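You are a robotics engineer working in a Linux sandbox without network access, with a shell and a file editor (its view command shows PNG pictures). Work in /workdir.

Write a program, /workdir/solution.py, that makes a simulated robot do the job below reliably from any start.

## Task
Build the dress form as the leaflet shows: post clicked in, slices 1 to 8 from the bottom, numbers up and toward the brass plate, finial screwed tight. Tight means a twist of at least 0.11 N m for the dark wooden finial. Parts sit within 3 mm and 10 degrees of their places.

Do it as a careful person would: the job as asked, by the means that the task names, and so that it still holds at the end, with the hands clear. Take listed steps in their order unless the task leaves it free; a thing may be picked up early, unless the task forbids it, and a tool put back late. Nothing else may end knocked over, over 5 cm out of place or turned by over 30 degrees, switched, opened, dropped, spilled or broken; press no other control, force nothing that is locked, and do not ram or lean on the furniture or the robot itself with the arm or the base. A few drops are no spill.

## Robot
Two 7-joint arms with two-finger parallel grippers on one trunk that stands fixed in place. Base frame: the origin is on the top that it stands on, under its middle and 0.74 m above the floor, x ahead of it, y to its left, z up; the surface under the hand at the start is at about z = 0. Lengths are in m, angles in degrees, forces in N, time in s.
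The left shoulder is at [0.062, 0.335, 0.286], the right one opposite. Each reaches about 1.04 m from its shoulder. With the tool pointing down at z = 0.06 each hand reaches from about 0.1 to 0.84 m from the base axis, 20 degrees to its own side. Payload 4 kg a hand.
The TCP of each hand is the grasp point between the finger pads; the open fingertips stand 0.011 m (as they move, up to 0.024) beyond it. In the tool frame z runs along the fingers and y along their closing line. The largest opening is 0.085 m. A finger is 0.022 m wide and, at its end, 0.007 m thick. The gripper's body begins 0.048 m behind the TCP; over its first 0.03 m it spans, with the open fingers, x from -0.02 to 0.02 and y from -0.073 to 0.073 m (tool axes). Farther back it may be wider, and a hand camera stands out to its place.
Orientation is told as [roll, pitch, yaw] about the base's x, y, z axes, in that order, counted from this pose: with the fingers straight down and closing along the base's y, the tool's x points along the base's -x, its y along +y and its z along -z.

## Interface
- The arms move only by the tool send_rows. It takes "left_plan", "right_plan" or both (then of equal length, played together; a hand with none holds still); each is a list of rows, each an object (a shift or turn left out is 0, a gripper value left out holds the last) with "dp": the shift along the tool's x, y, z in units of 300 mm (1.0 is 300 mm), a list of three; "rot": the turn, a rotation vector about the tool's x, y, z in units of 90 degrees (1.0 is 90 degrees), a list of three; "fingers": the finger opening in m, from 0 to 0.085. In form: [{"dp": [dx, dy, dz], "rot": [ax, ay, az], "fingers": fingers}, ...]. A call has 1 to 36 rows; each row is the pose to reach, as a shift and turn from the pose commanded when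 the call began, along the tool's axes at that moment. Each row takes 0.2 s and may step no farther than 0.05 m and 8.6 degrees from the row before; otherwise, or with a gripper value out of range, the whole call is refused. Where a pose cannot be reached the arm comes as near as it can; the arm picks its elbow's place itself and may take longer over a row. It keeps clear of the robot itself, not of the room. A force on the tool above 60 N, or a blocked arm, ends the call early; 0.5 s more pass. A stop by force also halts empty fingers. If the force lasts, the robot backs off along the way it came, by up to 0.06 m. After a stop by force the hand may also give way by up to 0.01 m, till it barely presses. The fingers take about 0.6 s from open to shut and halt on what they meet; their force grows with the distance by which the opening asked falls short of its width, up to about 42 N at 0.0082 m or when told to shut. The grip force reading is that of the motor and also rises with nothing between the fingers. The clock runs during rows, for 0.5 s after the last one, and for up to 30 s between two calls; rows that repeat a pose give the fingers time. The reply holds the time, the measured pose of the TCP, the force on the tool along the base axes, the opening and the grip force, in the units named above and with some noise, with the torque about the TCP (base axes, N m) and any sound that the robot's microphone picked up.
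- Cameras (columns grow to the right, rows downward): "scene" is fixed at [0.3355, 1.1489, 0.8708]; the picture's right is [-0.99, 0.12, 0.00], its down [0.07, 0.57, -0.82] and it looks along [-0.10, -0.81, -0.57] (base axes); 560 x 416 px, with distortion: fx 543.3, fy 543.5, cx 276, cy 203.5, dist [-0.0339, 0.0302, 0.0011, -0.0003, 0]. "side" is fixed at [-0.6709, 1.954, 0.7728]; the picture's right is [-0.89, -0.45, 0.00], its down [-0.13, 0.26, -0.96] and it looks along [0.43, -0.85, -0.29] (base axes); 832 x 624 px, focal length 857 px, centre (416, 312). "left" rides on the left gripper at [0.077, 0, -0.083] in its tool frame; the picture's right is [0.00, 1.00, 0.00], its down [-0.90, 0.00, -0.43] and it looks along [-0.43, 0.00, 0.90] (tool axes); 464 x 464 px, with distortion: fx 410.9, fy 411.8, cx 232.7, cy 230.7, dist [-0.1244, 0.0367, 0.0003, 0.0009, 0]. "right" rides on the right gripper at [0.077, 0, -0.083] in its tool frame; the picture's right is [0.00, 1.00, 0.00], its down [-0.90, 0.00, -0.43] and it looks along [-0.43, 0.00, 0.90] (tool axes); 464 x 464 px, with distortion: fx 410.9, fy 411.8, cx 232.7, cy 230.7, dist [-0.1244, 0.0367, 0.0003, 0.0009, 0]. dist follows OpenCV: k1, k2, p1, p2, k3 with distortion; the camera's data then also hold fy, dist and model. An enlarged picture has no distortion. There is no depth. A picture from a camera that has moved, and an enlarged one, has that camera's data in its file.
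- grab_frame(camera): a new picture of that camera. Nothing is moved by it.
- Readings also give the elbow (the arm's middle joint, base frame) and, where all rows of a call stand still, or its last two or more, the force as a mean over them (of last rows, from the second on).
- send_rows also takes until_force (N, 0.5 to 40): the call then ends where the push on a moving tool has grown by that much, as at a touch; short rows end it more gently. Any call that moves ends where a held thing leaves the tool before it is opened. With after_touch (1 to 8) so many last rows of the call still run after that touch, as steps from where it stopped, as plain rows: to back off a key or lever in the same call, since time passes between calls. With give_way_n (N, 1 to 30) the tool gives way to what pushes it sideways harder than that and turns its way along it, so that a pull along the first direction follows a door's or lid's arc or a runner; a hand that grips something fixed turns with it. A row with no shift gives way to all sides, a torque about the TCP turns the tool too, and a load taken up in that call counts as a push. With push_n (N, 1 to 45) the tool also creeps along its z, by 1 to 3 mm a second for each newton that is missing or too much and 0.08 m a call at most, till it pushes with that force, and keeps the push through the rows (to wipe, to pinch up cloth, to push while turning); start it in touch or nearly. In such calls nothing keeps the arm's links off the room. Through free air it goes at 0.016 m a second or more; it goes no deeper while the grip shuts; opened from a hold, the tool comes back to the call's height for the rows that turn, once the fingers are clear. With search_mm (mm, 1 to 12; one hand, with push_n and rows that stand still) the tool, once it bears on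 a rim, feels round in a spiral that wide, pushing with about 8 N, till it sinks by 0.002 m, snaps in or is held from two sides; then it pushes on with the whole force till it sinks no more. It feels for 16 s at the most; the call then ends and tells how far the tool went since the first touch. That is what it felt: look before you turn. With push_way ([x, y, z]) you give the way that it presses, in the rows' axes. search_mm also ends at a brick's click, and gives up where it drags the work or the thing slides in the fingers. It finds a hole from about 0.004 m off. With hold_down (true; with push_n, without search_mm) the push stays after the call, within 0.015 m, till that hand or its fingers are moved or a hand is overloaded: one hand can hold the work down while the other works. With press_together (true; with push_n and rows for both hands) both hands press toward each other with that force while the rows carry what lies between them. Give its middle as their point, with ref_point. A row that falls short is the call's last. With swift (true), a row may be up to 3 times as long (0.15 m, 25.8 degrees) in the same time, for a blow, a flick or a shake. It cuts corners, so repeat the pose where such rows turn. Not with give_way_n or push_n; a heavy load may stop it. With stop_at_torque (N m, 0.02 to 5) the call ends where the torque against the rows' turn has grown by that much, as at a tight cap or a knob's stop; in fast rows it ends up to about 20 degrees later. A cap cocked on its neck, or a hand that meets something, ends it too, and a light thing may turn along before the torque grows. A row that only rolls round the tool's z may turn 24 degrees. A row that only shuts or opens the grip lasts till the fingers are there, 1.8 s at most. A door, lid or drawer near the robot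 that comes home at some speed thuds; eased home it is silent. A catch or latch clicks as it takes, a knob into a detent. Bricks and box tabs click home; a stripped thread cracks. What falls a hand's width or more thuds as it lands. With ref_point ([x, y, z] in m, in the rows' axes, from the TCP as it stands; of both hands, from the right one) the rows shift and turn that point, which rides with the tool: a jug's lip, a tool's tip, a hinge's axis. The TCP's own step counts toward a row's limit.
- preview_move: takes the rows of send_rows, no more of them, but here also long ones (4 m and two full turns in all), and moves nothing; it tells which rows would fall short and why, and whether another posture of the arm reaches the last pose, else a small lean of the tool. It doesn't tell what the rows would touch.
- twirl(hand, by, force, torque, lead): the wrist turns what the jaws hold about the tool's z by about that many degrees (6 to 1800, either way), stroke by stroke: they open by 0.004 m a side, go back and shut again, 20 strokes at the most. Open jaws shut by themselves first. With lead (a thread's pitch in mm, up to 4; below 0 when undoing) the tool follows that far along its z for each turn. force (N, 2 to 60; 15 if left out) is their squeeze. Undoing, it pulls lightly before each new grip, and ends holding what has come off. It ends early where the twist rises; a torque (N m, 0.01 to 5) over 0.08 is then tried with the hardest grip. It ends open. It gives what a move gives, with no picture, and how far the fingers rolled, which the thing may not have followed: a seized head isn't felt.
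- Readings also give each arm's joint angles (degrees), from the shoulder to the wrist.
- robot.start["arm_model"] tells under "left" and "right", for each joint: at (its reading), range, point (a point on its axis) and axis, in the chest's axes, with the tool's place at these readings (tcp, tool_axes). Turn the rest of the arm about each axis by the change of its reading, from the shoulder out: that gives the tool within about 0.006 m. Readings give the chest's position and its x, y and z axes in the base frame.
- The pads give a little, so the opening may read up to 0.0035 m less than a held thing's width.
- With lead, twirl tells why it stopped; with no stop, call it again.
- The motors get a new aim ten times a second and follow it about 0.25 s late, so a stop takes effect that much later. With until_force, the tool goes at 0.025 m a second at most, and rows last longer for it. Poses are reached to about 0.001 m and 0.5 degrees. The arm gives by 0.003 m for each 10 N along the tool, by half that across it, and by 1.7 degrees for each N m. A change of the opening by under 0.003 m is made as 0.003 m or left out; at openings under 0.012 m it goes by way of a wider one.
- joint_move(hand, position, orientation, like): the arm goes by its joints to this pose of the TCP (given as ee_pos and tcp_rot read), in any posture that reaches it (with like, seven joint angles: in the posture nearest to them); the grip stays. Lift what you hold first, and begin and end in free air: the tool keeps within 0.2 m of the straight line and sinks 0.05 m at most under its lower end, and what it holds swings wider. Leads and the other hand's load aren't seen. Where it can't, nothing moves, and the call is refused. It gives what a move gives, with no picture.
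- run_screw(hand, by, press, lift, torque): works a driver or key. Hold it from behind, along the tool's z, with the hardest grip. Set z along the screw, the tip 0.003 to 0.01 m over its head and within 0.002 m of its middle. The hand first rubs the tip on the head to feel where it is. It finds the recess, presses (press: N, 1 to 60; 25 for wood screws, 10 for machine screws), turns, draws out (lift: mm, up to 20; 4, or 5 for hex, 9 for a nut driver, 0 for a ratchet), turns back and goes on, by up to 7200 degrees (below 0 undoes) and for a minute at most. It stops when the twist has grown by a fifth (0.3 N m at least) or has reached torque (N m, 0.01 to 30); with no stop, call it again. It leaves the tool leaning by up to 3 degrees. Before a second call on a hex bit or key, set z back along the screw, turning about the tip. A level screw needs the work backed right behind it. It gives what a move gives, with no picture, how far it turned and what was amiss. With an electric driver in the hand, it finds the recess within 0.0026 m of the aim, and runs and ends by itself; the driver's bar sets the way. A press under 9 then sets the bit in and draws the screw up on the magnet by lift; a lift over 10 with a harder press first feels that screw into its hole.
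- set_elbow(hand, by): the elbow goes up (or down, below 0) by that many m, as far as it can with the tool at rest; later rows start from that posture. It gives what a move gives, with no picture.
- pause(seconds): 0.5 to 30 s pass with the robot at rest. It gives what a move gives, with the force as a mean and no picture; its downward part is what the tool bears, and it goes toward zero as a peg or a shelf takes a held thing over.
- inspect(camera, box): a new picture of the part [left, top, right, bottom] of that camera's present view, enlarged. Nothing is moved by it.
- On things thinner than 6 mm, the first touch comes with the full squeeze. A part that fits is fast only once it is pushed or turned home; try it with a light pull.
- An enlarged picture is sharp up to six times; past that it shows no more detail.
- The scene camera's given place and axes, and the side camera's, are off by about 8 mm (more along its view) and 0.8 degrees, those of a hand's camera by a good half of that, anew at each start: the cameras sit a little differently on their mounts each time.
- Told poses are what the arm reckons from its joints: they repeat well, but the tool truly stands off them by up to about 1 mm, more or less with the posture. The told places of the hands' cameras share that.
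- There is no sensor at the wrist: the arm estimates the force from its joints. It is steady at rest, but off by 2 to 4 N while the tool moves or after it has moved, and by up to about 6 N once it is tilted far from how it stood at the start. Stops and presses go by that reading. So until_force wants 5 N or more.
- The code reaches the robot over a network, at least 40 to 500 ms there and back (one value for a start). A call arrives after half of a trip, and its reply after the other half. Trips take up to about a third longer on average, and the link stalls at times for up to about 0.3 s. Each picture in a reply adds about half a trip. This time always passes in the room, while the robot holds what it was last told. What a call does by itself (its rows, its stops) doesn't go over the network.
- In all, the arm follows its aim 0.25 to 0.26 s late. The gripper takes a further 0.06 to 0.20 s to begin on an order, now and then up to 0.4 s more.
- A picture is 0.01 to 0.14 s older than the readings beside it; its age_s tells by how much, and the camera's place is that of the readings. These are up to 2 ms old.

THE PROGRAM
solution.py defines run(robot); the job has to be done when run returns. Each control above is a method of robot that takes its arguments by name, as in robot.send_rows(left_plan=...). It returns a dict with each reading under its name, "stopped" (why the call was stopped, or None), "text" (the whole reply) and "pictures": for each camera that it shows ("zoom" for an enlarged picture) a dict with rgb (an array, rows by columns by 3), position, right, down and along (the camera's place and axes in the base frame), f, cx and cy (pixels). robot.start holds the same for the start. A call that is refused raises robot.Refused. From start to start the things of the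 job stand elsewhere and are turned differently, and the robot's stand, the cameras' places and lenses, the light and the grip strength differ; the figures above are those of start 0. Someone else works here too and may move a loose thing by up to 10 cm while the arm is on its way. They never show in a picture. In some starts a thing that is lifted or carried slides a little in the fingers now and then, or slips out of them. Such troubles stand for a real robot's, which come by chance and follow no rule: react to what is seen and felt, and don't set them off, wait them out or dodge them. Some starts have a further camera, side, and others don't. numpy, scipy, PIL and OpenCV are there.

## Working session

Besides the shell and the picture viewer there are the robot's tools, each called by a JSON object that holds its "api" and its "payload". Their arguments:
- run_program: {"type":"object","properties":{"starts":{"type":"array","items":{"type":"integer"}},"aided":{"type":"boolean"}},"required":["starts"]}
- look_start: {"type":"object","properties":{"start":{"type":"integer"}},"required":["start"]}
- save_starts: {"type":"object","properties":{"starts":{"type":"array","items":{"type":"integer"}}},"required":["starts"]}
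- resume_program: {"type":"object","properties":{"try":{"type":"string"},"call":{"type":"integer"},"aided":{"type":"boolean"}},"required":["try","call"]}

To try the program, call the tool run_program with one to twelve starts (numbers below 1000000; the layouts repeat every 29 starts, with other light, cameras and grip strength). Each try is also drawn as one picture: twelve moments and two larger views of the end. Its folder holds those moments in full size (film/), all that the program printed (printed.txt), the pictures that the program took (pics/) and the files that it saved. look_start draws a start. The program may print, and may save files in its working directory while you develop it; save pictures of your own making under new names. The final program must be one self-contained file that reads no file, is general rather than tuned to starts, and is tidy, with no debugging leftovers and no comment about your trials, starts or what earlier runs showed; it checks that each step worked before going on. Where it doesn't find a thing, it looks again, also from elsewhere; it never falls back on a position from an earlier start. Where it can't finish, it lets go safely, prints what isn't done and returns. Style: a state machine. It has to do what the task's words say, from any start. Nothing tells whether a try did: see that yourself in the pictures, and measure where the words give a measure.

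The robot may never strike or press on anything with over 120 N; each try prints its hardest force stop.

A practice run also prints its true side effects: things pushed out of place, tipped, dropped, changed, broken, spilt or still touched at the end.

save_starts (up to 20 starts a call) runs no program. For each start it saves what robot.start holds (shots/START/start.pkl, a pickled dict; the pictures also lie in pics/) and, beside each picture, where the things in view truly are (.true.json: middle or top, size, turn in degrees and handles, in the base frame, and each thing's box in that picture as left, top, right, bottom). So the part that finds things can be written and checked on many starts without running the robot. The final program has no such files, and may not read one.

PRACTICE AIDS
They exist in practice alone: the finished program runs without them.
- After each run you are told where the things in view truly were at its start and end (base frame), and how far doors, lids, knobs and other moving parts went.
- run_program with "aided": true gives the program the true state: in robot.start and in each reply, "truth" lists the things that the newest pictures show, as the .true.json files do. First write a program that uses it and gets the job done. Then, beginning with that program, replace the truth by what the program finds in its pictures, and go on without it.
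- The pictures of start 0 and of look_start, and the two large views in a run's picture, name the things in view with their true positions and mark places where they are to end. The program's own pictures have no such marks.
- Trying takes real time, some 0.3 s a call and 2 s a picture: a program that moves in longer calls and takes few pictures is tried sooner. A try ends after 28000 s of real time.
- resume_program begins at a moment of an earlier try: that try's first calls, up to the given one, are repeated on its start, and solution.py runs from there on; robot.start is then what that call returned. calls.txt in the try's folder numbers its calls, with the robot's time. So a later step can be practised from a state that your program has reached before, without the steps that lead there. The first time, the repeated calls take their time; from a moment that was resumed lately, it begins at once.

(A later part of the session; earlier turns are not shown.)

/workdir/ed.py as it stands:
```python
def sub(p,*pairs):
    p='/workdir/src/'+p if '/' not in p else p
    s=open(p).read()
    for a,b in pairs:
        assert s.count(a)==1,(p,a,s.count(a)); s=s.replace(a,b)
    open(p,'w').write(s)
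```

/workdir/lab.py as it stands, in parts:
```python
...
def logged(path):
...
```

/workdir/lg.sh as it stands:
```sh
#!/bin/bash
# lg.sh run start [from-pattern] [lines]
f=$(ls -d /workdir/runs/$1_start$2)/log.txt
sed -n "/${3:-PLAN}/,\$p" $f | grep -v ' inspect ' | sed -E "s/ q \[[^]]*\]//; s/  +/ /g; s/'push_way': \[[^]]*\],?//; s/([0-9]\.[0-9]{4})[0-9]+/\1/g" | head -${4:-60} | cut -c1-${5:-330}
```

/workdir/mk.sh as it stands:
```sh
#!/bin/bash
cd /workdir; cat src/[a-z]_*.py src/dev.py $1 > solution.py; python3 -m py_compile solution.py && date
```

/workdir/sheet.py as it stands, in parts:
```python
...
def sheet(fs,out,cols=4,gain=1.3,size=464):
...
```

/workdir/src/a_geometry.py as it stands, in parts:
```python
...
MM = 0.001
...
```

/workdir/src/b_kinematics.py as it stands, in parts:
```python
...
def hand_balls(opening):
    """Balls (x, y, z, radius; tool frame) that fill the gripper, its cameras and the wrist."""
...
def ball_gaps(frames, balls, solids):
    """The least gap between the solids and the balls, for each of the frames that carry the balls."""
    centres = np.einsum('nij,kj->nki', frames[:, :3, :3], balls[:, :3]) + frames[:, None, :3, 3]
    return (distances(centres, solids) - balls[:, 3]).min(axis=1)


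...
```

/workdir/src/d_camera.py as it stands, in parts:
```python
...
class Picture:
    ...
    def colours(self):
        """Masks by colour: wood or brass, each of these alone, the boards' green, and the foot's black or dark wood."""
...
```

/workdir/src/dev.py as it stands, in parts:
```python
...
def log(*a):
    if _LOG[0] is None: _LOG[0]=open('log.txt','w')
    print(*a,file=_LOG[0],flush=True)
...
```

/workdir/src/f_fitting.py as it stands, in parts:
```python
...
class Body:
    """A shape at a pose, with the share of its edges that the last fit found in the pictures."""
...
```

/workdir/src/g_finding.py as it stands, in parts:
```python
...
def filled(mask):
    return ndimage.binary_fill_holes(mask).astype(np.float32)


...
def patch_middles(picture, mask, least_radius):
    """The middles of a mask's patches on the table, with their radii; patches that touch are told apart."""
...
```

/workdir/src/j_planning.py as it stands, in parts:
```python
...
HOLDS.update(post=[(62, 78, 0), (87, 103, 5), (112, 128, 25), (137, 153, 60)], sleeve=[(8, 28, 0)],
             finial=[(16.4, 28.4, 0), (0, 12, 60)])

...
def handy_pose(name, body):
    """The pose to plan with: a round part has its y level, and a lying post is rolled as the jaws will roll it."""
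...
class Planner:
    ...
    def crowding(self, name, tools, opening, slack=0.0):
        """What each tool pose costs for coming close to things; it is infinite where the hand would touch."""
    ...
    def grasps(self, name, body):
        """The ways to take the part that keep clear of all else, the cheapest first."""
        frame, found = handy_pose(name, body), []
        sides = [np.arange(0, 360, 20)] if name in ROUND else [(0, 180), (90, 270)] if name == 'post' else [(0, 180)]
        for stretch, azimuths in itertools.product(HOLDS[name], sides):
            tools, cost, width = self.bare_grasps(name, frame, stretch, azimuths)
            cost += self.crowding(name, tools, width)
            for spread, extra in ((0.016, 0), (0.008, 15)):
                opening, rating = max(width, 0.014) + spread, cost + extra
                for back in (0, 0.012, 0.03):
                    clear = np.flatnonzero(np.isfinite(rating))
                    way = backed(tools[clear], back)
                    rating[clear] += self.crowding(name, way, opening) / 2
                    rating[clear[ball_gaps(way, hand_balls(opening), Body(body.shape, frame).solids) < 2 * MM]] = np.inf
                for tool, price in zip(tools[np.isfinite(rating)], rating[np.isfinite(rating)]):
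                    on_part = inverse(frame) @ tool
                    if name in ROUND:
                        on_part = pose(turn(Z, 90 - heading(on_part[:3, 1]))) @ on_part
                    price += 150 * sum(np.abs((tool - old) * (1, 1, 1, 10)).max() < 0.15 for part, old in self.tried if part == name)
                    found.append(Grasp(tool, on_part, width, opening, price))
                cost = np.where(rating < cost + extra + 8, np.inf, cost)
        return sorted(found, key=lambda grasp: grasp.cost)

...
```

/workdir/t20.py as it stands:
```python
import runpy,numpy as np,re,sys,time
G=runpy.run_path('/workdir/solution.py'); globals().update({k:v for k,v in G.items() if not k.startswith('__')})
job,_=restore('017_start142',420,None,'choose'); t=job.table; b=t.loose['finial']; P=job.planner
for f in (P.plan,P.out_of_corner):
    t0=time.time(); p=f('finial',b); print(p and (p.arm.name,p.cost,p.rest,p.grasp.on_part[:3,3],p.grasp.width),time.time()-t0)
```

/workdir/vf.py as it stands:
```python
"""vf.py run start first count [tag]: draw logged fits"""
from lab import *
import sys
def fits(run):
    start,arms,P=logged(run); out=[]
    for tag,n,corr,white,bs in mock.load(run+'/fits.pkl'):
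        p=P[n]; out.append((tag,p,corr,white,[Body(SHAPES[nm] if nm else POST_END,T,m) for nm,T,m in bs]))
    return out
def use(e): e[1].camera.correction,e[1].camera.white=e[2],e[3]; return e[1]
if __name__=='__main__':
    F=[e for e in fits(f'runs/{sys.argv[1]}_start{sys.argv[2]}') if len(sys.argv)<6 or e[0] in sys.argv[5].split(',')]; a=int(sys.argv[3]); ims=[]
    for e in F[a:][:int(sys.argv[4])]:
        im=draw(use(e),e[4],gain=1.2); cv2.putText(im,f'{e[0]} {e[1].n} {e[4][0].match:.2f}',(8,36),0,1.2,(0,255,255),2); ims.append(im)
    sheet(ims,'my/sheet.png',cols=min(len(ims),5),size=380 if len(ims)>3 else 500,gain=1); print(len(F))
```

```bash
cd /workdir && export OMP_NUM_THREADS=1 OPENBLAS_NUM_THREADS=1 && grep -E "^(PLAN finial|TROUBLE)" /tmp/w11/log.txt | cut -c1-200; grep -A4 -m1 "STATE take finial" /tmp/w11/log.txt | sed -E "s/ q \[[^]]*\]//; s/  +/ /g" | cut -c1-200; grep "^look" /tmp/w11/log.txt | tail -3; grep "^top" /tmp/w11/log.txt
```

```text
PLAN finial right lean 95 cost 206 rest [0.2971 0.1877 0.0227] [17.6515 -0.      4.5068] 0.034
TROUBLE finial the fingers did not get hold of it
PLAN finial right lean -95 cost 186 rest [0.2652 0.1792 0.0227] [-17.2444   0.       4.5353] 0.034
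TROUBLE finial the fingers did not get hold of it
PLAN finial left lean 85 cost 238 rest [ 0.3171 -0.2523  0.0227] [18.3517  0.      6.2533] 0.034
TROUBLE finial the fingers did not get hold of it
PLAN finial left lean -85 cost 182 rest [ 0.2852 -0.2608  0.0227] [-18.1513   0.       6.2673] 0.034
TROUBLE finial the fingers did not get hold of it
PLAN finial right lean 105 cost 219 rest [0.2971 0.1877 0.0227] [18.0278  0.      1.9088] 0.034
TROUBLE finial the fingers did not get hold of it
PLAN finial right lean -105 cost 200 rest [0.2652 0.1792 0.0227] [-17.9491   0.       1.9143] 0.034
TROUBLE finial the fingers did not get hold of it
PLAN finial right lean -125 cost 194 rest [ 0.3148 -0.2608  0.0227] [-18.7302   0.      13.9141] 0.044
PLAN finial left lean -50 cost 12 rest None [-11.5606   0.      31.2982] 0.044
STATE take finial 362
 363 send_ r 627.0 [0.4991, -0.2228, 0.073] [-0.0, 0.8, -109.9] F [0, 0, 0] w 0.034 0 
 364 send_ r 629.1 [0.4992, -0.2225, 0.033] [-0.0, 0.8, -109.9] F [0, 0, 0] w 0.034 0 {'until_force': 7.0} 
 365 send_ r 629.8 [0.4992, -0.2225, 0.033] [-0.0, 0.8, -109.9] F [0, 0, 0] w 0.02790406710244514 30 
 366 send_ r 630.5 [0.4992, -0.2225, 0.033] [-0.0, 0.8, -109.9] F [0, 0, 0] w 0.034 0 
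look 0.85 [-0.9841 -0.15   -0.6197] [ 0.0961 -0.0332  0.0238] tilt 94
look 0.84 [ 0.9454  2.2461 -0.6714] [ 0.2594 -0.0957 -0.0175] tilt 94
look 0.78 [ 0.3214 -0.0375 -0.0415] [ 0.1326  0.208  -0.2786] tilt 92
top 0.73 [-0.1736 -0.0294  0.    ] -0.0
top 0.72 [-0.1137  0.2268  0.    ] 0.7
top 0.74 [-0.0599 -0.3542  0.    ] 0.2
top 0.74 [-0.2358  0.0726  0.    ] 0.2
top 0.77 [-0.1187  0.0376  0.    ] -0.2
top 0.74 [0.0394 0.0195 0.    ] 0.2
top 0.75 [ 0.1579 -0.2361  0.    ] -0.5
top 0.76 [0.4607 0.2433 0.    ] -0.3
top 0.76 [-0.309   0.0252  0.    ] 0.5
top 0.66 [ 0.0394 -0.3809  0.    ] -0.4
top 0.72 [0.1954 0.2517 0.    ] 0.3
top 0.63 [ 0.0792 -0.1373  0.    ] 0.5
top 0.68 [ 0.1486 -0.2662  0.    ] 0.0
```

```bash
cd /workdir && export OMP_NUM_THREADS=1 OPENBLAS_NUM_THREADS=1 && python3 - <<'E'
from ed import sub
sub('j_planning.py',
("        frame, found = handy_pose(name, body), []\n","        frame, found = handy_pose(name, body), []\n        itself = Body(body.shape, frame).solids\n"),
("            cost += self.crowding(name, tools, width)\n","            cost += self.crowding(name, tools, width)\n            cost[ball_gaps(tools, hand_balls(width + 4 * MM), itself) < 0] = np.inf\n"),
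("hand_balls(opening), Body(body.shape, frame).solids) <","hand_balls(opening), itself) <"),
("(0, 12, 60)","(0, 12, 80)"))
E
./mk.sh; (python3 world.py 17 > /tmp/a.txt 2>&1 &) ; python3 world.py 11 ; cat /tmp/a.txt; python3 t20.py | grep -E "^\(|float64\(0\.0"; cat t15.py | head -40
```

```text
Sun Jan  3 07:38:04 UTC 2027
The dress form is built.
11 t 711 cpu 71 built 13 {}
('right', np.float64(263.0064292125686), array([[-0.0349,  0.    , -0.9994,  0.2971],
       [ 0.    ,  0.    ,  0.    ,  1.    ]]), array([ 0.0135, -0.    , -0.0096]), np.float64(0.018000000000000002)) 6.996134281158447
('right', np.float64(112.56202876796459), array([[-0.8237,  0.2624, -0.5026,  0.2886],
       [ 0.    ,  0.    ,  0.    ,  1.    ]]), array([-0.0023,  0.    , -0.0104]), np.float64(0.018000000000000002)) 4.680326223373413
import runpy,world,numpy as np,sys,os,time
G=runpy.run_path('/workdir/solution.py'); os.chdir('/tmp'); globals().update({k:v for k,v in G.items() if not k.startswith('__')})
def setup(st):
    m=world.World(G,st,False); crew=Crew(m); t=crew.table
    t.foot=m.B['foot']; t.middle=t.foot.middle[1]; t.loose={n:Body(b.shape,b.pose.copy()) for n,b in m.B.items() if n!='foot'}; t.loose['holder']=m.holder
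    t.boards=[Solid(b.pose,(.13,.13,.008)) for b in m.boards]; t.clutter=[s for p in m.pegs for s in p.solids]; t.leaflet=m.leafsolid; t.far_end=m.leaf[0,3]+.207
    t.unseen={}
    for a in crew.arms: crew.park(a)
    return m,crew,Planner(crew)
def lean(A): return round(np.degrees(np.arctan2(A[2,0],-A[2,2])))
if __name__=='__main__':
  for st in map(int,sys.argv[1:]):
    m,crew,pl=setup(st); t=crew.table; out=[]; t0=time.time()
    for n in SEATS:
        s=n[0]+n[-1]+':'
        for _ in range(3):
            p=pl.plan(n,t.loose[n])
            if p is None: s+='FAIL'; break
            s+=f"{p.arm.name[0]}{lean(p.grasp.on_part)}/{p.cost:.0f}"
            if p.rest is None: break
            s+='>'; t.loose[n]=Body(SHAPES[n],p.rest)
        out.append(s); del t.loose[n]; t.built.append(n)
    print(st,f'y{heading(t.foot.pose[:3,0]):.0f}',' '.join(out),f'cpu{time.time()-t0:.0f}',flush=True)
```

{"api": "run_program", "payload": {"starts": [146,147,148,149,150,151,152,153]}}

```text
start 146: the program ran to its end; ended at 1188 s after 455 calls; force stops 0; side effects: none; picture: runs/018_start146/film.png
truly, at the start (base frame, m): dress form foot middle [0.329, -0.03, 0.014], turned -100.0 degrees; long dark sleeve middle [0.47, 0.041, 0.015], turned -175.0 degrees; dress form slice middle [0.274, -0.372, 0.017], turned -111.0 degrees; dress form slice middle [0.351, 0.296, 0.017], turned 95.0 degrees; dress form slice middle [0.26, 0.102, 0.017], turned -104.0 degrees; dress form slice middle [0.352, -0.215, 0.017], turned -34.0 degrees; dress form slice middle [0.214, 0.297, 0.014], turned -134.0 degrees; dress form slice middle [0.366, -0.318, 0.017], turned 82.0 degrees; dress form slice middle [0.359, 0.132, 0.017], turned -86.0 degrees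; dress form slice middle [0.217, -0.214, 0.015], turned 118.0 degrees; short pale neck middle [0.433, -0.215, 0.017], turned -169.0 degrees; brass neck disc middle [0.487, -0.169, 0.012], turned -83.0 degrees; flat metal post middle [0.465, 0.176, 0.018], turned 0.0 degrees; dark wooden finial middle [0.534, -0.284, 0.013], turned 163.0 degrees; dress form leaflet middle [0.623, -0.03, 0.133], turned -90.0 degrees; finial board middle [0.358, -0.255, 0.009], turned -90.0 degrees
truly, at the end (base frame, m): dress form foot middle [0.329, -0.03, 0.014], turned -100.0 degrees; long dark sleeve middle [0.329, -0.03, 0.05], turned 106.0 degrees; dress form slice middle [0.33, -0.03, 0.077], turned -99.0 degrees; dress form slice middle [0.33, -0.03, 0.095], turned -99.0 degrees; dress form slice middle [0.33, -0.03, 0.113], turned -100.0 degrees; dress form slice middle [0.328, -0.031, 0.131], turned -98.0 degrees; dress form slice middle [0.325, -0.03, 0.149], turned -100.0 degrees; dress form slice middle [0.325, -0.03, 0.166], turned -100.0 degrees; dress form slice middle [0.326, -0.03, 0.184], turned -101.0 degrees; dress form slice middle [0.329, -0.031, 0.202], turned -101.0 degrees; short pale neck middle [0.33, -0.031, 0.22], turned -172.0 degrees; brass neck disc middle [0.329, -0.031, 0.233], turned -86.0 degrees; flat metal post middle [0.329, -0.03, 0.128], turned -100.0 degrees; dark wooden finial middle [0.329, -0.03, 0.254], turned -8.0 degrees
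sleeve: it does not lie where it did
slice 4: the fingers did not get hold of it
The dress form is built.

start 147: the program ran to its end; ended at 1109 s after 432 calls; force stops 0; side effects: none; picture: runs/018_start147/film.png
truly, at the start (base frame, m): dress form foot middle [0.299, -0.129, 0.014], turned -88.0 degrees; long dark sleeve middle [0.476, 0.02, 0.026], turned 111.0 degrees; dress form slice middle [0.245, -0.465, 0.017], turned 85.0 degrees; dress form slice middle [0.323, 0.203, 0.017], turned -57.0 degrees; dress form slice middle [0.234, 0.034, 0.017], turned -134.0 degrees; dress form slice middle [0.364, -0.299, 0.017], turned -107.0 degrees; dress form slice middle [0.216, 0.166, 0.014], turned -83.0 degrees; dress form slice middle [0.377, -0.418, 0.017], turned 87.0 degrees; dress form slice middle [0.35, -0.004, 0.017], turned 36.0 degrees; dress form slice middle [0.266, -0.257, 0.017], turned -127.0 degrees; short pale neck middle [0.443, -0.431, 0.017], turned 56.0 degrees; brass neck disc middle [0.471, -0.349, 0.012], turned -47.0 degrees; flat metal post middle [0.509, 0.235, 0.011], turned 87.0 degrees; dark wooden finial middle [0.453, -0.293, 0.025], turned 83.0 degrees; dress form leaflet middle [0.613, -0.126, 0.133], turned -90.0 degrees; post board middle [0.358, 0.095, 0.016], turned -90.0 degrees
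truly, at the end (base frame, m): dress form foot middle [0.299, -0.129, 0.014], turned -88.0 degrees; long dark sleeve middle [0.299, -0.129, 0.05], turned 84.0 degrees; dress form slice middle [0.299, -0.129, 0.077], turned -89.0 degrees; dress form slice middle [0.3, -0.129, 0.095], turned -89.0 degrees; dress form slice middle [0.3, -0.129, 0.113], turned -90.0 degrees; dress form slice middle [0.297, -0.129, 0.131], turned -88.0 degrees; dress form slice middle [0.294, -0.128, 0.149], turned -89.0 degrees; dress form slice middle [0.295, -0.13, 0.167], turned -88.0 degrees; dress form slice middle [0.295, -0.128, 0.185], turned -89.0 degrees; dress form slice middle [0.299, -0.129, 0.203], turned -88.0 degrees; short pale neck middle [0.3, -0.129, 0.221], turned 107.0 degrees; brass neck disc middle [0.299, -0.128, 0.234], turned 7.0 degrees; flat metal post middle [0.299, -0.129, 0.128], turned 92.0 degrees; dark wooden finial middle [0.299, -0.129, 0.255], turned 97.0 degrees
slice 3: it is not seen in the fingers
slice 6: the fingers did not get hold of it
The dress form is built.

start 148: the program ran to its end; ended at 1034 s after 467 calls; force stops 0; side effects: none; picture: runs/018_start148/film.png
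truly, at the start (base frame, m): dress form foot middle [0.315, -0.22, 0.014], turned -90.0 degrees; long dark sleeve middle [0.503, 0.106, 0.022], turned -36.0 degrees; dress form slice middle [0.225, -0.505, 0.017], turned -34.0 degrees; dress form slice middle [0.361, 0.058, 0.017], turned 90.0 degrees; dress form slice middle [0.245, -0.096, 0.017], turned -36.0 degrees; dress form slice middle [0.332, -0.395, 0.017], turned 13.0 degrees; dress form slice middle [0.268, 0.101, 0.017], turned -92.0 degrees; dress form slice middle [0.366, -0.518, 0.017], turned 82.0 degrees; dress form slice middle [0.359, -0.068, 0.017], turned -86.0 degrees; dress form slice middle [0.218, -0.39, 0.016], turned 30.0 degrees; short pale neck middle [0.47, -0.597, 0.013], turned -64.0 degrees; brass neck disc middle [0.494, -0.441, 0.01], turned -170.0 degrees; flat metal post middle [0.473, 0.006, 0.017], turned 0.0 degrees; dark wooden finial middle [0.515, -0.54, 0.014], turned -52.0 degrees; finial board middle [0.358, -0.455, 0.009], turned -90.0 degrees; dress form leaflet middle [0.626, -0.263, 0.133], turned -91.0 degrees
truly, at the end (base frame, m): dress form foot middle [0.314, -0.219, 0.014], turned -94.0 degrees; long dark sleeve middle [0.313, -0.219, 0.05], turned -108.0 degrees; dress form slice middle [0.315, -0.218, 0.077], turned -94.0 degrees; dress form slice middle [0.315, -0.219, 0.095], turned -93.0 degrees; dress form slice middle [0.314, -0.22, 0.113], turned -93.0 degrees; dress form slice middle [0.313, -0.218, 0.131], turned -93.0 degrees; dress form slice middle [0.309, -0.218, 0.149], turned -93.0 degrees; dress form slice middle [0.31, -0.218, 0.167], turned -93.0 degrees; dress form slice middle [0.311, -0.219, 0.185], turned -93.0 degrees; dress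 form slice middle [0.314, -0.219, 0.203], turned -94.0 degrees; short pale neck middle [0.314, -0.219, 0.221], turned -11.0 degrees; brass neck disc middle [0.314, -0.219, 0.234], turned 145.0 degrees; flat metal post middle [0.314, -0.219, 0.128], turned 86.0 degrees; dark wooden finial middle [0.314, -0.219, 0.255], turned 4.0 degrees
disc: it does not lie where it did
The dress form is built.

start 149: the program ran to its end; ended at 1131 s after 499 calls; force stops 0; side effects: none; picture: runs/018_start149/film.png
truly, at the start (base frame, m): dress form foot middle [0.322, -0.234, 0.014], turned -66.0 degrees; long dark sleeve middle [0.51, 0.083, 0.015], turned 79.0 degrees; dress form slice middle [0.214, -0.517, 0.015], turned -167.0 degrees; dress form slice middle [0.384, 0.016, 0.017], turned 11.0 degrees; dress form slice middle [0.232, -0.063, 0.017], turned 34.0 degrees; dress form slice middle [0.412, -0.411, 0.017], turned 172.0 degrees; dress form slice middle [0.262, 0.1, 0.017], turned 43.0 degrees; dress form slice middle [0.366, -0.518, 0.017], turned 82.0 degrees; dress form slice middle [0.332, -0.096, 0.017], turned 88.0 degrees; dress form slice middle [0.235, -0.408, 0.017], turned -33.0 degrees; short pale neck middle [0.475, -0.357, 0.017], turned -90.0 degrees; brass neck disc middle [0.427, -0.598, 0.008], turned -121.0 degrees; flat metal post middle [0.458, 0.133, 0.015], turned -59.0 degrees; dark wooden finial middle [0.479, -0.4, 0.022], turned 65.0 degrees; finial board middle [0.358, -0.455, 0.009], turned -90.0 degrees; dress form leaflet middle [0.618, -0.251, 0.133], turned -90.0 degrees
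truly, at the end (base frame, m): dress form foot middle [0.322, -0.234, 0.014], turned -67.0 degrees; long dark sleeve middle [0.321, -0.233, 0.05], turned -11.0 degrees; dress form slice middle [0.323, -0.234, 0.077], turned -67.0 degrees; dress form slice middle [0.322, -0.234, 0.095], turned -67.0 degrees; dress form slice middle [0.323, -0.233, 0.113], turned -67.0 degrees; dress form slice middle [0.321, -0.235, 0.131], turned -67.0 degrees; dress form slice middle [0.318, -0.235, 0.149], turned -66.0 degrees; dress form slice middle [0.318, -0.236, 0.167], turned -67.0 degrees; dress form slice middle [0.319, -0.235, 0.185], turned -67.0 degrees; dress form slice middle [0.322, -0.234, 0.203], turned -66.0 degrees; short pale neck middle [0.321, -0.234, 0.221], turned -92.0 degrees; brass neck disc middle [0.322, -0.233, 0.234], turned -123.0 degrees; flat metal post middle [0.322, -0.234, 0.128], turned 113.0 degrees; dark wooden finial middle [0.322, -0.234, 0.255], turned 80.0 degrees
slice 7: the right arm was stopped on its way
disc: it slipped out of the fingers
The dress form is built.

start 150: the program ran to its end; ended at 1022 s after 440 calls; force stops 0; side effects: none; picture: runs/018_start150/film.png
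truly, at the start (base frame, m): dress form foot middle [0.235, 0.016, 0.014], turned 15.0 degrees; long dark sleeve middle [0.491, 0.154, 0.026], turned -90.0 degrees; dress form slice middle [0.271, -0.268, 0.017], turned -90.0 degrees; dress form slice middle [0.368, 0.307, 0.017], turned 92.0 degrees; dress form slice middle [0.249, 0.186, 0.017], turned -163.0 degrees; dress form slice middle [0.412, -0.124, 0.017], turned -87.0 degrees; dress form slice middle [0.27, 0.346, 0.017], turned 110.0 degrees; dress form slice middle [0.377, -0.284, 0.017], turned 38.0 degrees; dress form slice middle [0.384, 0.197, 0.017], turned -112.0 degrees; dress form slice middle [0.248, -0.128, 0.017], turned 41.0 degrees; short pale neck middle [0.499, -0.277, 0.013], turned 162.0 degrees; brass neck disc middle [0.448, -0.205, 0.012], turned 90.0 degrees; flat metal post middle [0.447, 0.361, 0.015], turned 162.0 degrees; dark wooden finial middle [0.497, -0.168, 0.015], turned 1.0 degrees; dress form leaflet middle [0.628, 0.009, 0.133], turned -90.0 degrees; post board middle [0.367, 0.244, 0.016], turned -88.0 degrees
truly, at the end (base frame, m): dress form foot middle [0.235, 0.015, 0.014], turned 14.0 degrees; long dark sleeve middle [0.236, 0.015, 0.05], turned 103.0 degrees; dress form slice middle [0.234, 0.016, 0.077], turned 14.0 degrees; dress form slice middle [0.234, 0.016, 0.095], turned 14.0 degrees; dress form slice middle [0.234, 0.015, 0.113], turned 13.0 degrees; dress form slice middle [0.235, 0.013, 0.131], turned 13.0 degrees; dress form slice middle [0.236, 0.01, 0.149], turned 13.0 degrees; dress form slice middle [0.235, 0.01, 0.167], turned 14.0 degrees; dress form slice middle [0.235, 0.011, 0.185], turned 14.0 degrees; dress form slice middle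 [0.235, 0.014, 0.203], turned 14.0 degrees; short pale neck middle [0.235, 0.015, 0.221], turned -138.0 degrees; brass neck disc middle [0.234, 0.015, 0.234], turned 50.0 degrees; flat metal post middle [0.235, 0.015, 0.128], turned 14.0 degrees; dark wooden finial middle [0.235, 0.015, 0.255], turned 121.0 degrees
finial: it does not lie where it did
The dress form is built.

start 151: the program ran to its end; ended at 1135 s after 477 calls; force stops 0; side effects: none; picture: runs/018_start151/film.png
truly, at the start (base frame, m): dress form foot middle [0.291, -0.233, 0.014], turned -77.0 degrees; long dark sleeve middle [0.476, -0.081, 0.026], turned -151.0 degrees; dress form slice middle [0.231, -0.533, 0.017], turned 17.0 degrees; dress form slice middle [0.331, 0.089, 0.017], turned -86.0 degrees; dress form slice middle [0.271, -0.067, 0.017], turned -82.0 degrees; dress form slice middle [0.335, -0.387, 0.017], turned 100.0 degrees; dress form slice middle [0.214, 0.044, 0.014], turned 105.0 degrees; dress form slice middle [0.352, -0.484, 0.017], turned -107.0 degrees; dress form slice middle [0.361, -0.076, 0.017], turned -98.0 degrees; dress form slice middle [0.242, -0.403, 0.017], turned 160.0 degrees; short pale neck middle [0.492, -0.59, 0.014], turned 48.0 degrees; brass neck disc middle [0.485, -0.427, 0.012], turned 152.0 degrees; flat metal post middle [0.469, 0.09, 0.015], turned 69.0 degrees; dark wooden finial middle [0.474, -0.339, 0.022], turned -139.0 degrees; finial board middle [0.358, -0.455, 0.009], turned -90.0 degrees; dress form leaflet middle [0.623, -0.23, 0.133], turned -90.0 degrees
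truly, at the end (base frame, m): dress form foot middle [0.289, -0.233, 0.014], turned -86.0 degrees; long dark sleeve middle [0.289, -0.234, 0.05], turned 123.0 degrees; dress form slice middle [0.29, -0.233, 0.077], turned -85.0 degrees; dress form slice middle [0.291, -0.234, 0.095], turned -85.0 degrees; dress form slice middle [0.291, -0.234, 0.113], turned -85.0 degrees; dress form slice middle [0.288, -0.234, 0.131], turned -85.0 degrees; dress form slice middle [0.285, -0.234, 0.149], turned -85.0 degrees; dress form slice middle [0.285, -0.234, 0.166], turned -85.0 degrees; dress form slice middle [0.287, -0.234, 0.184], turned -86.0 degrees; dress form slice middle [0.29, -0.234, 0.202], turned -87.0 degrees; short pale neck middle [0.29, -0.233, 0.22], turned 53.0 degrees; brass neck disc middle [0.29, -0.233, 0.233], turned -180.0 degrees; flat metal post middle [0.289, -0.233, 0.128], turned 94.0 degrees; dark wooden finial middle [0.289, -0.233, 0.254], turned 154.0 degrees
slice 8: it slipped out of the fingers
slice 8: it slipped out of the fingers
neck: it lies too askew in the fingers
neck: it lies too askew in the fingers
neck: it lies too askew in the fingers
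The dress form is built.

start 152: the program ran to its end; ended at 1198 s after 446 calls; force stops 0; side effects: none; picture: runs/018_start152/film.png
truly, at the start (base frame, m): dress form foot middle [0.307, -0.132, 0.014], turned -97.0 degrees; long dark sleeve middle [0.476, -0.018, 0.026], turned 19.0 degrees; dress form slice middle [0.261, -0.455, 0.017], turned 85.0 degrees; dress form slice middle [0.361, 0.158, 0.017], turned 90.0 degrees; dress form slice middle [0.282, 0.044, 0.017], turned -32.0 degrees; dress form slice middle [0.385, -0.281, 0.017], turned 65.0 degrees; dress form slice middle [0.262, 0.175, 0.017], turned -122.0 degrees; dress form slice middle [0.359, -0.396, 0.017], turned -157.0 degrees; dress form slice middle [0.396, 0.035, 0.017], turned -58.0 degrees; dress form slice middle [0.27, -0.292, 0.017], turned -84.0 degrees; short pale neck middle [0.452, -0.373, 0.017], turned -31.0 degrees; brass neck disc middle [0.501, -0.49, 0.008], turned -92.0 degrees; flat metal post middle [0.448, 0.214, 0.015], turned 98.0 degrees; dark wooden finial middle [0.485, -0.287, 0.022], turned 147.0 degrees; dress form leaflet middle [0.623, -0.13, 0.133], turned -90.0 degrees; post board middle [0.358, 0.095, 0.016], turned -90.0 degrees
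truly, at the end (base frame, m): dress form foot middle [0.309, -0.131, 0.014], turned -106.0 degrees; long dark sleeve middle [0.309, -0.131, 0.05], turned -6.0 degrees; dress form slice middle [0.31, -0.132, 0.077], turned -106.0 degrees; dress form slice middle [0.31, -0.132, 0.095], turned -106.0 degrees; dress form slice middle [0.31, -0.131, 0.113], turned -106.0 degrees; dress form slice middle [0.307, -0.131, 0.131], turned -106.0 degrees; dress form slice middle [0.305, -0.13, 0.149], turned -106.0 degrees; dress form slice middle [0.305, -0.131, 0.166], turned -106.0 degrees; dress form slice middle [0.306, -0.131, 0.184], turned -106.0 degrees; dress form slice middle [0.309, -0.131, 0.202], turned -106.0 degrees; short pale neck middle [0.309, -0.131, 0.22], turned 11.0 degrees; brass neck disc middle [0.309, -0.131, 0.233], turned -57.0 degrees; flat metal post middle [0.309, -0.131, 0.128], turned 74.0 degrees; dark wooden finial middle [0.309, -0.131, 0.254], turned 42.0 degrees
finial: the left hand fell short of its goal
finial: the form was not found
finial: the form was not found
finial: the form was not found
finial: the form was not found
finial: the form was not found
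finial: the form was not found
finial: the form was not found
finial: the form was not found
Not done: tightening the finial

start 153: the program ran to its end; ended at 1262 s after 522 calls; force stops 0; side effects: none; picture: runs/018_start153/film.png
truly, at the start (base frame, m): dress form foot middle [0.278, 0.067, 0.014], turned 178.0 degrees; long dark sleeve middle [0.451, 0.191, 0.026], turned -51.0 degrees; dress form slice middle [0.273, -0.262, 0.017], turned 155.0 degrees; dress form slice middle [0.387, 0.396, 0.017], turned -86.0 degrees; dress form slice middle [0.243, 0.267, 0.017], turned -127.0 degrees; dress form slice middle [0.336, -0.059, 0.017], turned -137.0 degrees; dress form slice middle [0.217, 0.399, 0.015], turned 6.0 degrees; dress form slice middle [0.362, -0.176, 0.017], turned 180.0 degrees; dress form slice middle [0.37, 0.265, 0.017], turned -178.0 degrees; dress form slice middle [0.219, -0.139, 0.015], turned 78.0 degrees; short pale neck middle [0.446, -0.179, 0.017], turned -162.0 degrees; brass neck disc middle [0.417, -0.291, 0.01], turned -4.0 degrees; flat metal post middle [0.509, 0.45, 0.01], turned 10.0 degrees; dark wooden finial middle [0.46, -0.089, 0.022], turned 43.0 degrees; dress form leaflet middle [0.629, 0.09, 0.133], turned -90.0 degrees; finial board middle [0.358, -0.155, 0.009], turned -90.0 degrees
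truly, at the end (base frame, m): dress form foot middle [0.278, 0.067, 0.014], turned 177.0 degrees; long dark sleeve middle [0.278, 0.067, 0.05], turned -54.0 degrees; dress form slice middle [0.279, 0.065, 0.077], turned 178.0 degrees; dress form slice middle [0.279, 0.066, 0.095], turned 177.0 degrees; dress form slice middle [0.278, 0.066, 0.113], turned 177.0 degrees; dress form slice middle [0.278, 0.068, 0.131], turned 177.0 degrees; dress form slice middle [0.279, 0.071, 0.149], turned 178.0 degrees; dress form slice middle [0.278, 0.07, 0.167], turned 179.0 degrees; dress form slice middle [0.278, 0.07, 0.185], turned 177.0 degrees; dress form slice middle [0.278, 0.066, 0.203], turned 177.0 degrees; short pale neck middle [0.279, 0.067, 0.221], turned -155.0 degrees; brass neck disc middle [0.278, 0.066, 0.234], turned 104.0 degrees; flat metal post middle [0.278, 0.067, 0.128], turned -3.0 degrees; dark wooden finial middle [0.278, 0.067, 0.255], turned -69.0 degrees
slice 5: the left arm was stopped on its way
neck: the fingers did not get hold of it
neck: the fingers did not get hold of it
finial: the fingers did not get hold of it
finial: it slipped out of the fingers
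The dress form is built.
```

```bash
cd /workdir && export OMP_NUM_THREADS=1 OPENBLAS_NUM_THREADS=1 && cp solution.py my/solution_018.py && python3 sm.py 018; ./lg.sh 018 152 "STATE screw_on" 24 300
```

```text
148(L3) snap32 s3:l-5/169R s8:l-5/162 s8:seat0.68[0,-1,3,0,1,0] !349 disc it does not lie where it did; di:block di:block di:block fi:r-95/136R fi:block fi:block fi:block fi:block fi:block fi:block tw720 tw720 tw562* tw0* | The dress form is built.
150(L5) po:l95/170R po:hand0.0[0,0,0,0,0,0] snap18 s1:l0/151R s7:hand0.83[-1,-2,3,7,0,0] ref fi:r70/281R !393 finial it does not lie where it did; tw720 tw720 tw504* tw2* | The dress form is built.
149(L4) snap39 s2:block s4:r-5/164R s7:hand0.81[4,1,1,3,0,-1] s7:<the held thing left the tool> !290 slice 7 the right arm was stopped on its way; s7:r135/193R di:<the held thing left the tool> !404 disc it slipped out of the fingers; fi:block fi:block fi:block fi:block fi:block fi:block tw720 tw720 tw401* tw1* | The dress form is built.
147(L2) snap45 sl:jamme sl:jamme s2:r-35/184 s3:hand0.36[5,0,11,0,-6,-3] !193 slice 3 it is not seen in the fingers; s3:hand0.37[5,1,11,0,-5,-3] s3:hand0.81[-3,-1,6,-3,0,0] s5:r-30/182 !277 slice 6 the fingers did not get hold of it; s7:hand0.5[2,1,6,4,0,-5] s7:hand0.82[0,2,-1,6,0,3] fi:hand0.75[-1,0,2,1,7,0] tw720 tw720 tw402* tw2* | The dress form is built.
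151(L6) snap25 s7:hand0.81[4,-1,0,5,0,3] s8:<the held thing left the tool> !284 slice 8 it slipped out of the fingers; s8:<the held thing left the tool> !300 slice 8 it slipped out of the fingers; !347 neck it lies too askew in the fingers; !362 neck it lies too askew in the fingers; !377 neck it lies too askew in the fingers; di:block fi:block fi:block fi:block tw720 tw720 tw720 tw72* tw2* | The dress form is built.
146(L1) po:block po:block snap39 sl:r-85/190R !116 sleeve it does not lie where it did; ref !237 slice 4 the fingers did not get hold of it; s4:block s5:top0.65[-3,-2,0,-1] s8:hand0.85[0,0,4,1,1,0] tw720 tw720 tw720 tw42* tw1* | The dress form is built.
153(L8) snap39 s2:hand0.7[2,0,4,0,1,0] s3:hand0.9[2,0,4,1,0,1] s5:<the held thing left the tool> !248 slice 5 the left arm was stopped on its way; !355 neck the fingers did not get hold of it; !374 neck the fingers did not get hold of it; !437 finial the fingers did not get hold of it; fi:l70/180R fi:<the held thing left the tool> !455 finial it slipped out of the fingers; fi:l65/149R tw720 tw720 tw429* tw2* | The dress form is built.
152(L7) snap32 s4:r-35/168 ref s7:hand0.9[2,-2,2,5,0,1] s8:seat0.68[0,-1,3,0,1,0] fi:l-50/153 tw720 tw720 tw720 tw2* tw2* !387 finial the left hand fell short of its goal; !399 finial the form was not found; !407 finial the form was not found; !411 finial the form was not found; !415 finial the form was not found; !419 finial the form was not found; ref ref !423 finial the form was not found; !432 finial the form was not found; !437 finial the form was not found; | Not done: tightening the finial
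STATE screw_on finial 387
 388 send_ l 765.4 [0.3586, -0.0829, 0.3148] [1.1, -48.6, -138.0] F [-0.8, 1.8, -1.9] w 0.0452 0.0 
 389 joint l 767.2 [0.3352, -0.1061, 0.3884] [15.6, -34.9, -164.4] F [-0.4, 3.4, -0.4] w 0.0452 0.1 dq 1 
 390 joint l 770.1 [0.3072, -0.1326, 0.345] [0.1, 0.0, 173.0] F [2.2, -0.1, 0.3] w 0.0452 0.1 dq 0 
SEATED finial 0.79 [ 1.3943 -0.1236 0.7404] [-2.0631 -0.0502 1.233 ]
 392 send_ l 774.0 [0.3082, -0.1323, 0.2758] [0.1, -0.1, 173.0] F [0.1, -0.4, 0.4] w 0.0452 0.0 {'until_force': 7.0} 
 393 twirl l 823.8 [0.3071, -0.1321, 0.2746] [0.6, 0.0, -7.4] F [0.1, 1.4, 0.7] w 0.0399 0.0 {'by': 720, 'force': 20, 'torque': 0.2, 'lead': 1.0} ['fingers rolled: 720.0', 'strokes: 5']
 394 twirl l 882.1 [0.3069, -0.1326, 0.2739] [0.7, -0.8, -7.6] F [1.8, 2.2, -1.4] w 0.0391 0.0 {'by': 720, 'force': 20, 'torque': 0.2, 'lead': 1.0} ['fingers rolled: 720.0', 'strokes: 5']
 395 twirl l 940.7 [0.3062, -0.1314, 0.2728] [-0.1, -1.4, -7.6] F [1.8, -1.4, -0.4] w 0.0391 0.1 {'by': 720, 'force': 20, 'torque': 0.2, 'lead': 1.0} ['fingers rolled: 720.0', 'strokes: 5']
 396 twirl l 952.6 [0.3061, -0.1301, 0.2732] [0.6, -1.5, -17.6] F [0.8, -0.5, -0.3] w 0.0395 0.1 {'by': 720, 'force': 20, 'torque': 0.2, 'lead': 1.0} ['fingers rolled: 2.0', 'strokes: 2', 'stopped: the twist at the wrist rose to the torque asked for']
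 397 twirl l 964.6 [0.3064, -0.1302, 0.2736] [0.4, -1.4, -29.7] F [1.8, 2.1, -0.1] w 0.0403 0.0 {'by': 90, 'force': 20, 'torque': 0.2200, 'lead': 1.0} ['fingers rolled: 2.0', 'strokes: 2', 'stopped: the twist at the wrist rose to the torque asked for']
 398 send_ l 965.7 [0.3064, -0.1302, 0.2735] [0.4, -1.4, -29.7] F [1.9, 2.0, -0.1] w 0.0452 0.0 
 399 send_ l 968.7 [0.3068, -0.1313, 0.3067] [1.1, -0.6, -102.8] F [0.6, 1.8, -1.7] w 0.0452 0.0 ['left hand out of reach, approached as far as the arm can: row 10 (row 10: joint 6, 7 at its end (1 is at the shoulder); short by 0.003 m and 6.0 degrees)']
TROUBLE finial the left hand fell short of its goal
STATE recover finial 399
STATE choose finial 399
STATE check_form finial 399
 400 joint l 982.4 [0.2564, -0.1739, 0.4098] [1.8, -16.3, -92.6] F [0.8, 1.8, -0.6] w 0.0452 0.1 dq 2 
 401 joint l 986.0 [0.1806, -0.1298, 0.3231] [10.8, -9.4, -47.6] F [1.4, -0.4, -0.1] w 0.0452 0.1 dq 2 
 402 joint l 989.6 [0.2101, -0.0163, 0.3607] [-1.6, -25.2, 19.4] F [1.1, -2.8, -0.3] w 0.0452 0.0 dq 1 
 403 joint l 993.8 [0.2239, -0.01, 0.3701] [-9.2, 14.3, 113.0] F [-0.7, 1.3, 0.0] w 0.0452 0.0 dq 9 
 404 joint l 998.1 [0.2841, 0.0968, 0.3675] [32.8, 1.4, -141.9] F [-1.2, -0.2, -0.4] w 0.0452 0.1 dq 1 
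 406 joint l 1010.7 [0.3869, 0.0725, 0.3754] [20.7, -9.1, -146.8] F [-1.8, 2.4, -0.7] w 0.0452 0.0 dq 3 
TROUBLE finial the form was not found
```

```bash
cd /workdir && export OMP_NUM_THREADS=1 OPENBLAS_NUM_THREADS=1 && for s in 151 152 148; do echo $s $(grep "^top" runs/018_start$s/log.txt | awk '{print $NF}' | tr '\n' ' '); done; grep "form at" runs/018_start15[12]/log.txt; cat > bl.py <<'E'
"""probes per part: lean, number of blocks"""
import sys,glob,re,collections
R=collections.defaultdict(list)
for run in sys.argv[1:]:
  for d in sorted(glob.glob(f'/workdir/runs/{run}_start*')):
    n=0
    for l in open(d+'/log.txt'):
        m=re.match(r'PLAN (\w+)( \d)? (\w)\w+ lean (\S+)',l)
        if m: part,arm,lean,n=m[1],m[3],int(m[4]),0
        if l.startswith('blocked'): n+=1
        if l.startswith('STATE leave'): R[part].append((lean,n,arm))
for p,v in R.items():
    if p=='slice': print(p,len(v),[x for x in v if x[1]])
    else: print(p,' '.join(f'{a}{l}:{n}' for l,n,a in sorted(v)))
E
python3 bl.py 018;  python3 bl.py 017 | grep -E "disc|finial"; ./lg.sh 018 147 "STATE click_in" 16 200 | tail -11;  ./lg.sh 018 151 "PLAN neck" 22 200 | grep -E "^[A-Za-z]"
```

```text
151 -0.8 -0.5 0.1 -0.3 -0.2 -0.2 0.1 -0.3 0.6 -0.6 -0.2 0.5 0.1
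152 -0.3 -0.1 -0.7 -0.0 -0.3 0.2 0.5 0.1 -0.4 0.0 -0.2 0.3 0.1
148 0.3 0.3 0.1 0.2 0.4 0.2 0.4 -0.2 -0.6 -0.8 0.4 0.5 0.0
post l-50:0 r-50:0 r-50:0 l-45:0 l-40:0 r-35:0 l-35:2 l-30:0
sleeve r-50:0 r-45:0 r-40:0 r-40:0 r-40:0 r-40:0 r-40:0 r65:0
slice 64 [(-40, 1, 'l'), (-40, 1, 'l')]
neck r-5:0 l0:0 l0:0 r0:0 r5:0 r5:0 r5:0 r5:0
disc r-5:0 r0:0 r0:0 r0:1 l5:0 l5:0 r15:0 r35:3
finial l-50:0 r-50:3 l-50:6 l-50:6 r-45:0 l0:0 r0:0 r5:0
disc l5:0 l15:1 l30:1 l40:0
finial r-50:1 l-35:0 l0:0
 111 send_ l 303.7 [0.2975, -0.1182, 0.1184] [0.2, -29.9, -88.4] F [-0.2, 4.8, 17.2] w 0.0081 48.6 {'push_n': 18, } 
 112 send_ l 306.4 [0.2979, -0.1187, 0.1181] [0.0, -30.2, -88.5] F [0.0, 3.9, 23.8] w 0.0081 48.6 {'push_n': 25, } 
 113 send_ l 309.0 [0.2976, -0.1203, 0.1177] [0.1, -30.8, -88.4] F [-1.6, 6.2, 30.5] w 0.0081 48.7 {'push_n': 32, } 
 114 send_ l 311.6 [0.2974, -0.1204, 0.1172] [0.2, -31.3, -88.4] F [-1.4, 8.0, 37.6] w 0.0081 48.3 {'push_n': 39, } 
 115 send_ l 314.3 [0.2983, -0.1198, 0.0852] [0.0, -31.0, -88.5] F [-0.7, 4.4, 26.4] w 0.0081 48.3 {'push_n': 45, } ['heard: snap']
snap at 45 [ 0.2993 -0.1347 -0.0243]
STATE leave post 115
 116 send_ l 316.4 [0.2981, -0.1195, 0.0852] [0.0, -31.0, -88.5] F [-1.2, 1.2, 0.8] w 0.02 0.1 
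 117 send_ l 318.3 [0.2964, -0.0821, 0.1315] [0.1, -29.6, -88.5] F [0.9, 0.6, -0.6] w 0.02 0.0 
SEATED post 0.74 [0.4898 1.8217 0.869 ] [ 0.1312 -0.1787 -0.5057]
STATE tick_off post 118
PLAN neck right lean 0 cost 20 rest None [ 0. -0. 22.8993] 0.044
STATE approach neck 337
look 0.85 [-0.8364 1.012 -0.0191] [-0.4048 0.3275 0.2038] tilt 22
STATE take neck 342
in hand 0.9 [-0.087 -0.1878 -1.3211] [ 0.483 -0.5832 -0.0029]
STATE carry neck 347
TROUBLE neck it lies too askew in the fingers
STATE recover neck 347
STATE put_down neck 347
in hand 0.9 [-0.0176 -0.0637 -0.321 ] [ 0.0302 0.0964 -0.002 ]
```

```bash
cd /workdir && export OMP_NUM_THREADS=1 OPENBLAS_NUM_THREADS=1 && cat > t25.py <<'E'
from vf import *
start,arms,P=logged('runs/018_start152')
e=fits('runs/018_start152')[-1]
ims=[]
for p in P[-8:][:4]:
    p.camera.correction,p.camera.white=e[2],e[3]
    im=p.raw[...,::-1].copy(); ims.append(im)
for p in P[-8:][:4]:
    m=np.zeros_like(p.raw); m[p.colours['sombre']]=(255,0,0); m[p.colours['warm']]|=np.uint8((0,255,0)); ims.append(m)
    print([(s.round(3),round(r,3)) for s,r in patch_middles(p, filled(p.colours['sombre']) > 0, 0.02)])
sheet(ims,'my/sheet.png',cols=4,size=360,gain=1.2)
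E
python3 t25.py
```

```text
[(array([ 0.624, -0.282,  0.02 ]), np.float64(0.056))]
[(array([ 0.625, -0.29 ,  0.02 ]), np.float64(0.055)), (array([ 0.278, -0.127,  0.02 ]), np.float64(0.032)), (array([ 0.714, -0.179,  0.02 ]), np.float64(0.03)), (array([0.959, 0.104, 0.02 ]), np.float64(0.028))]
[(array([ 0.623, -0.29 ,  0.02 ]), np.float64(0.055))]
[(array([ 0.625, -0.281,  0.02 ]), np.float64(0.056)), (array([ 0.277, -0.133,  0.02 ]), np.float64(0.03)), (array([ 0.712, -0.075,  0.02 ]), np.float64(0.03)), (array([0.959, 0.147, 0.02 ]), np.float64(0.028))]
```

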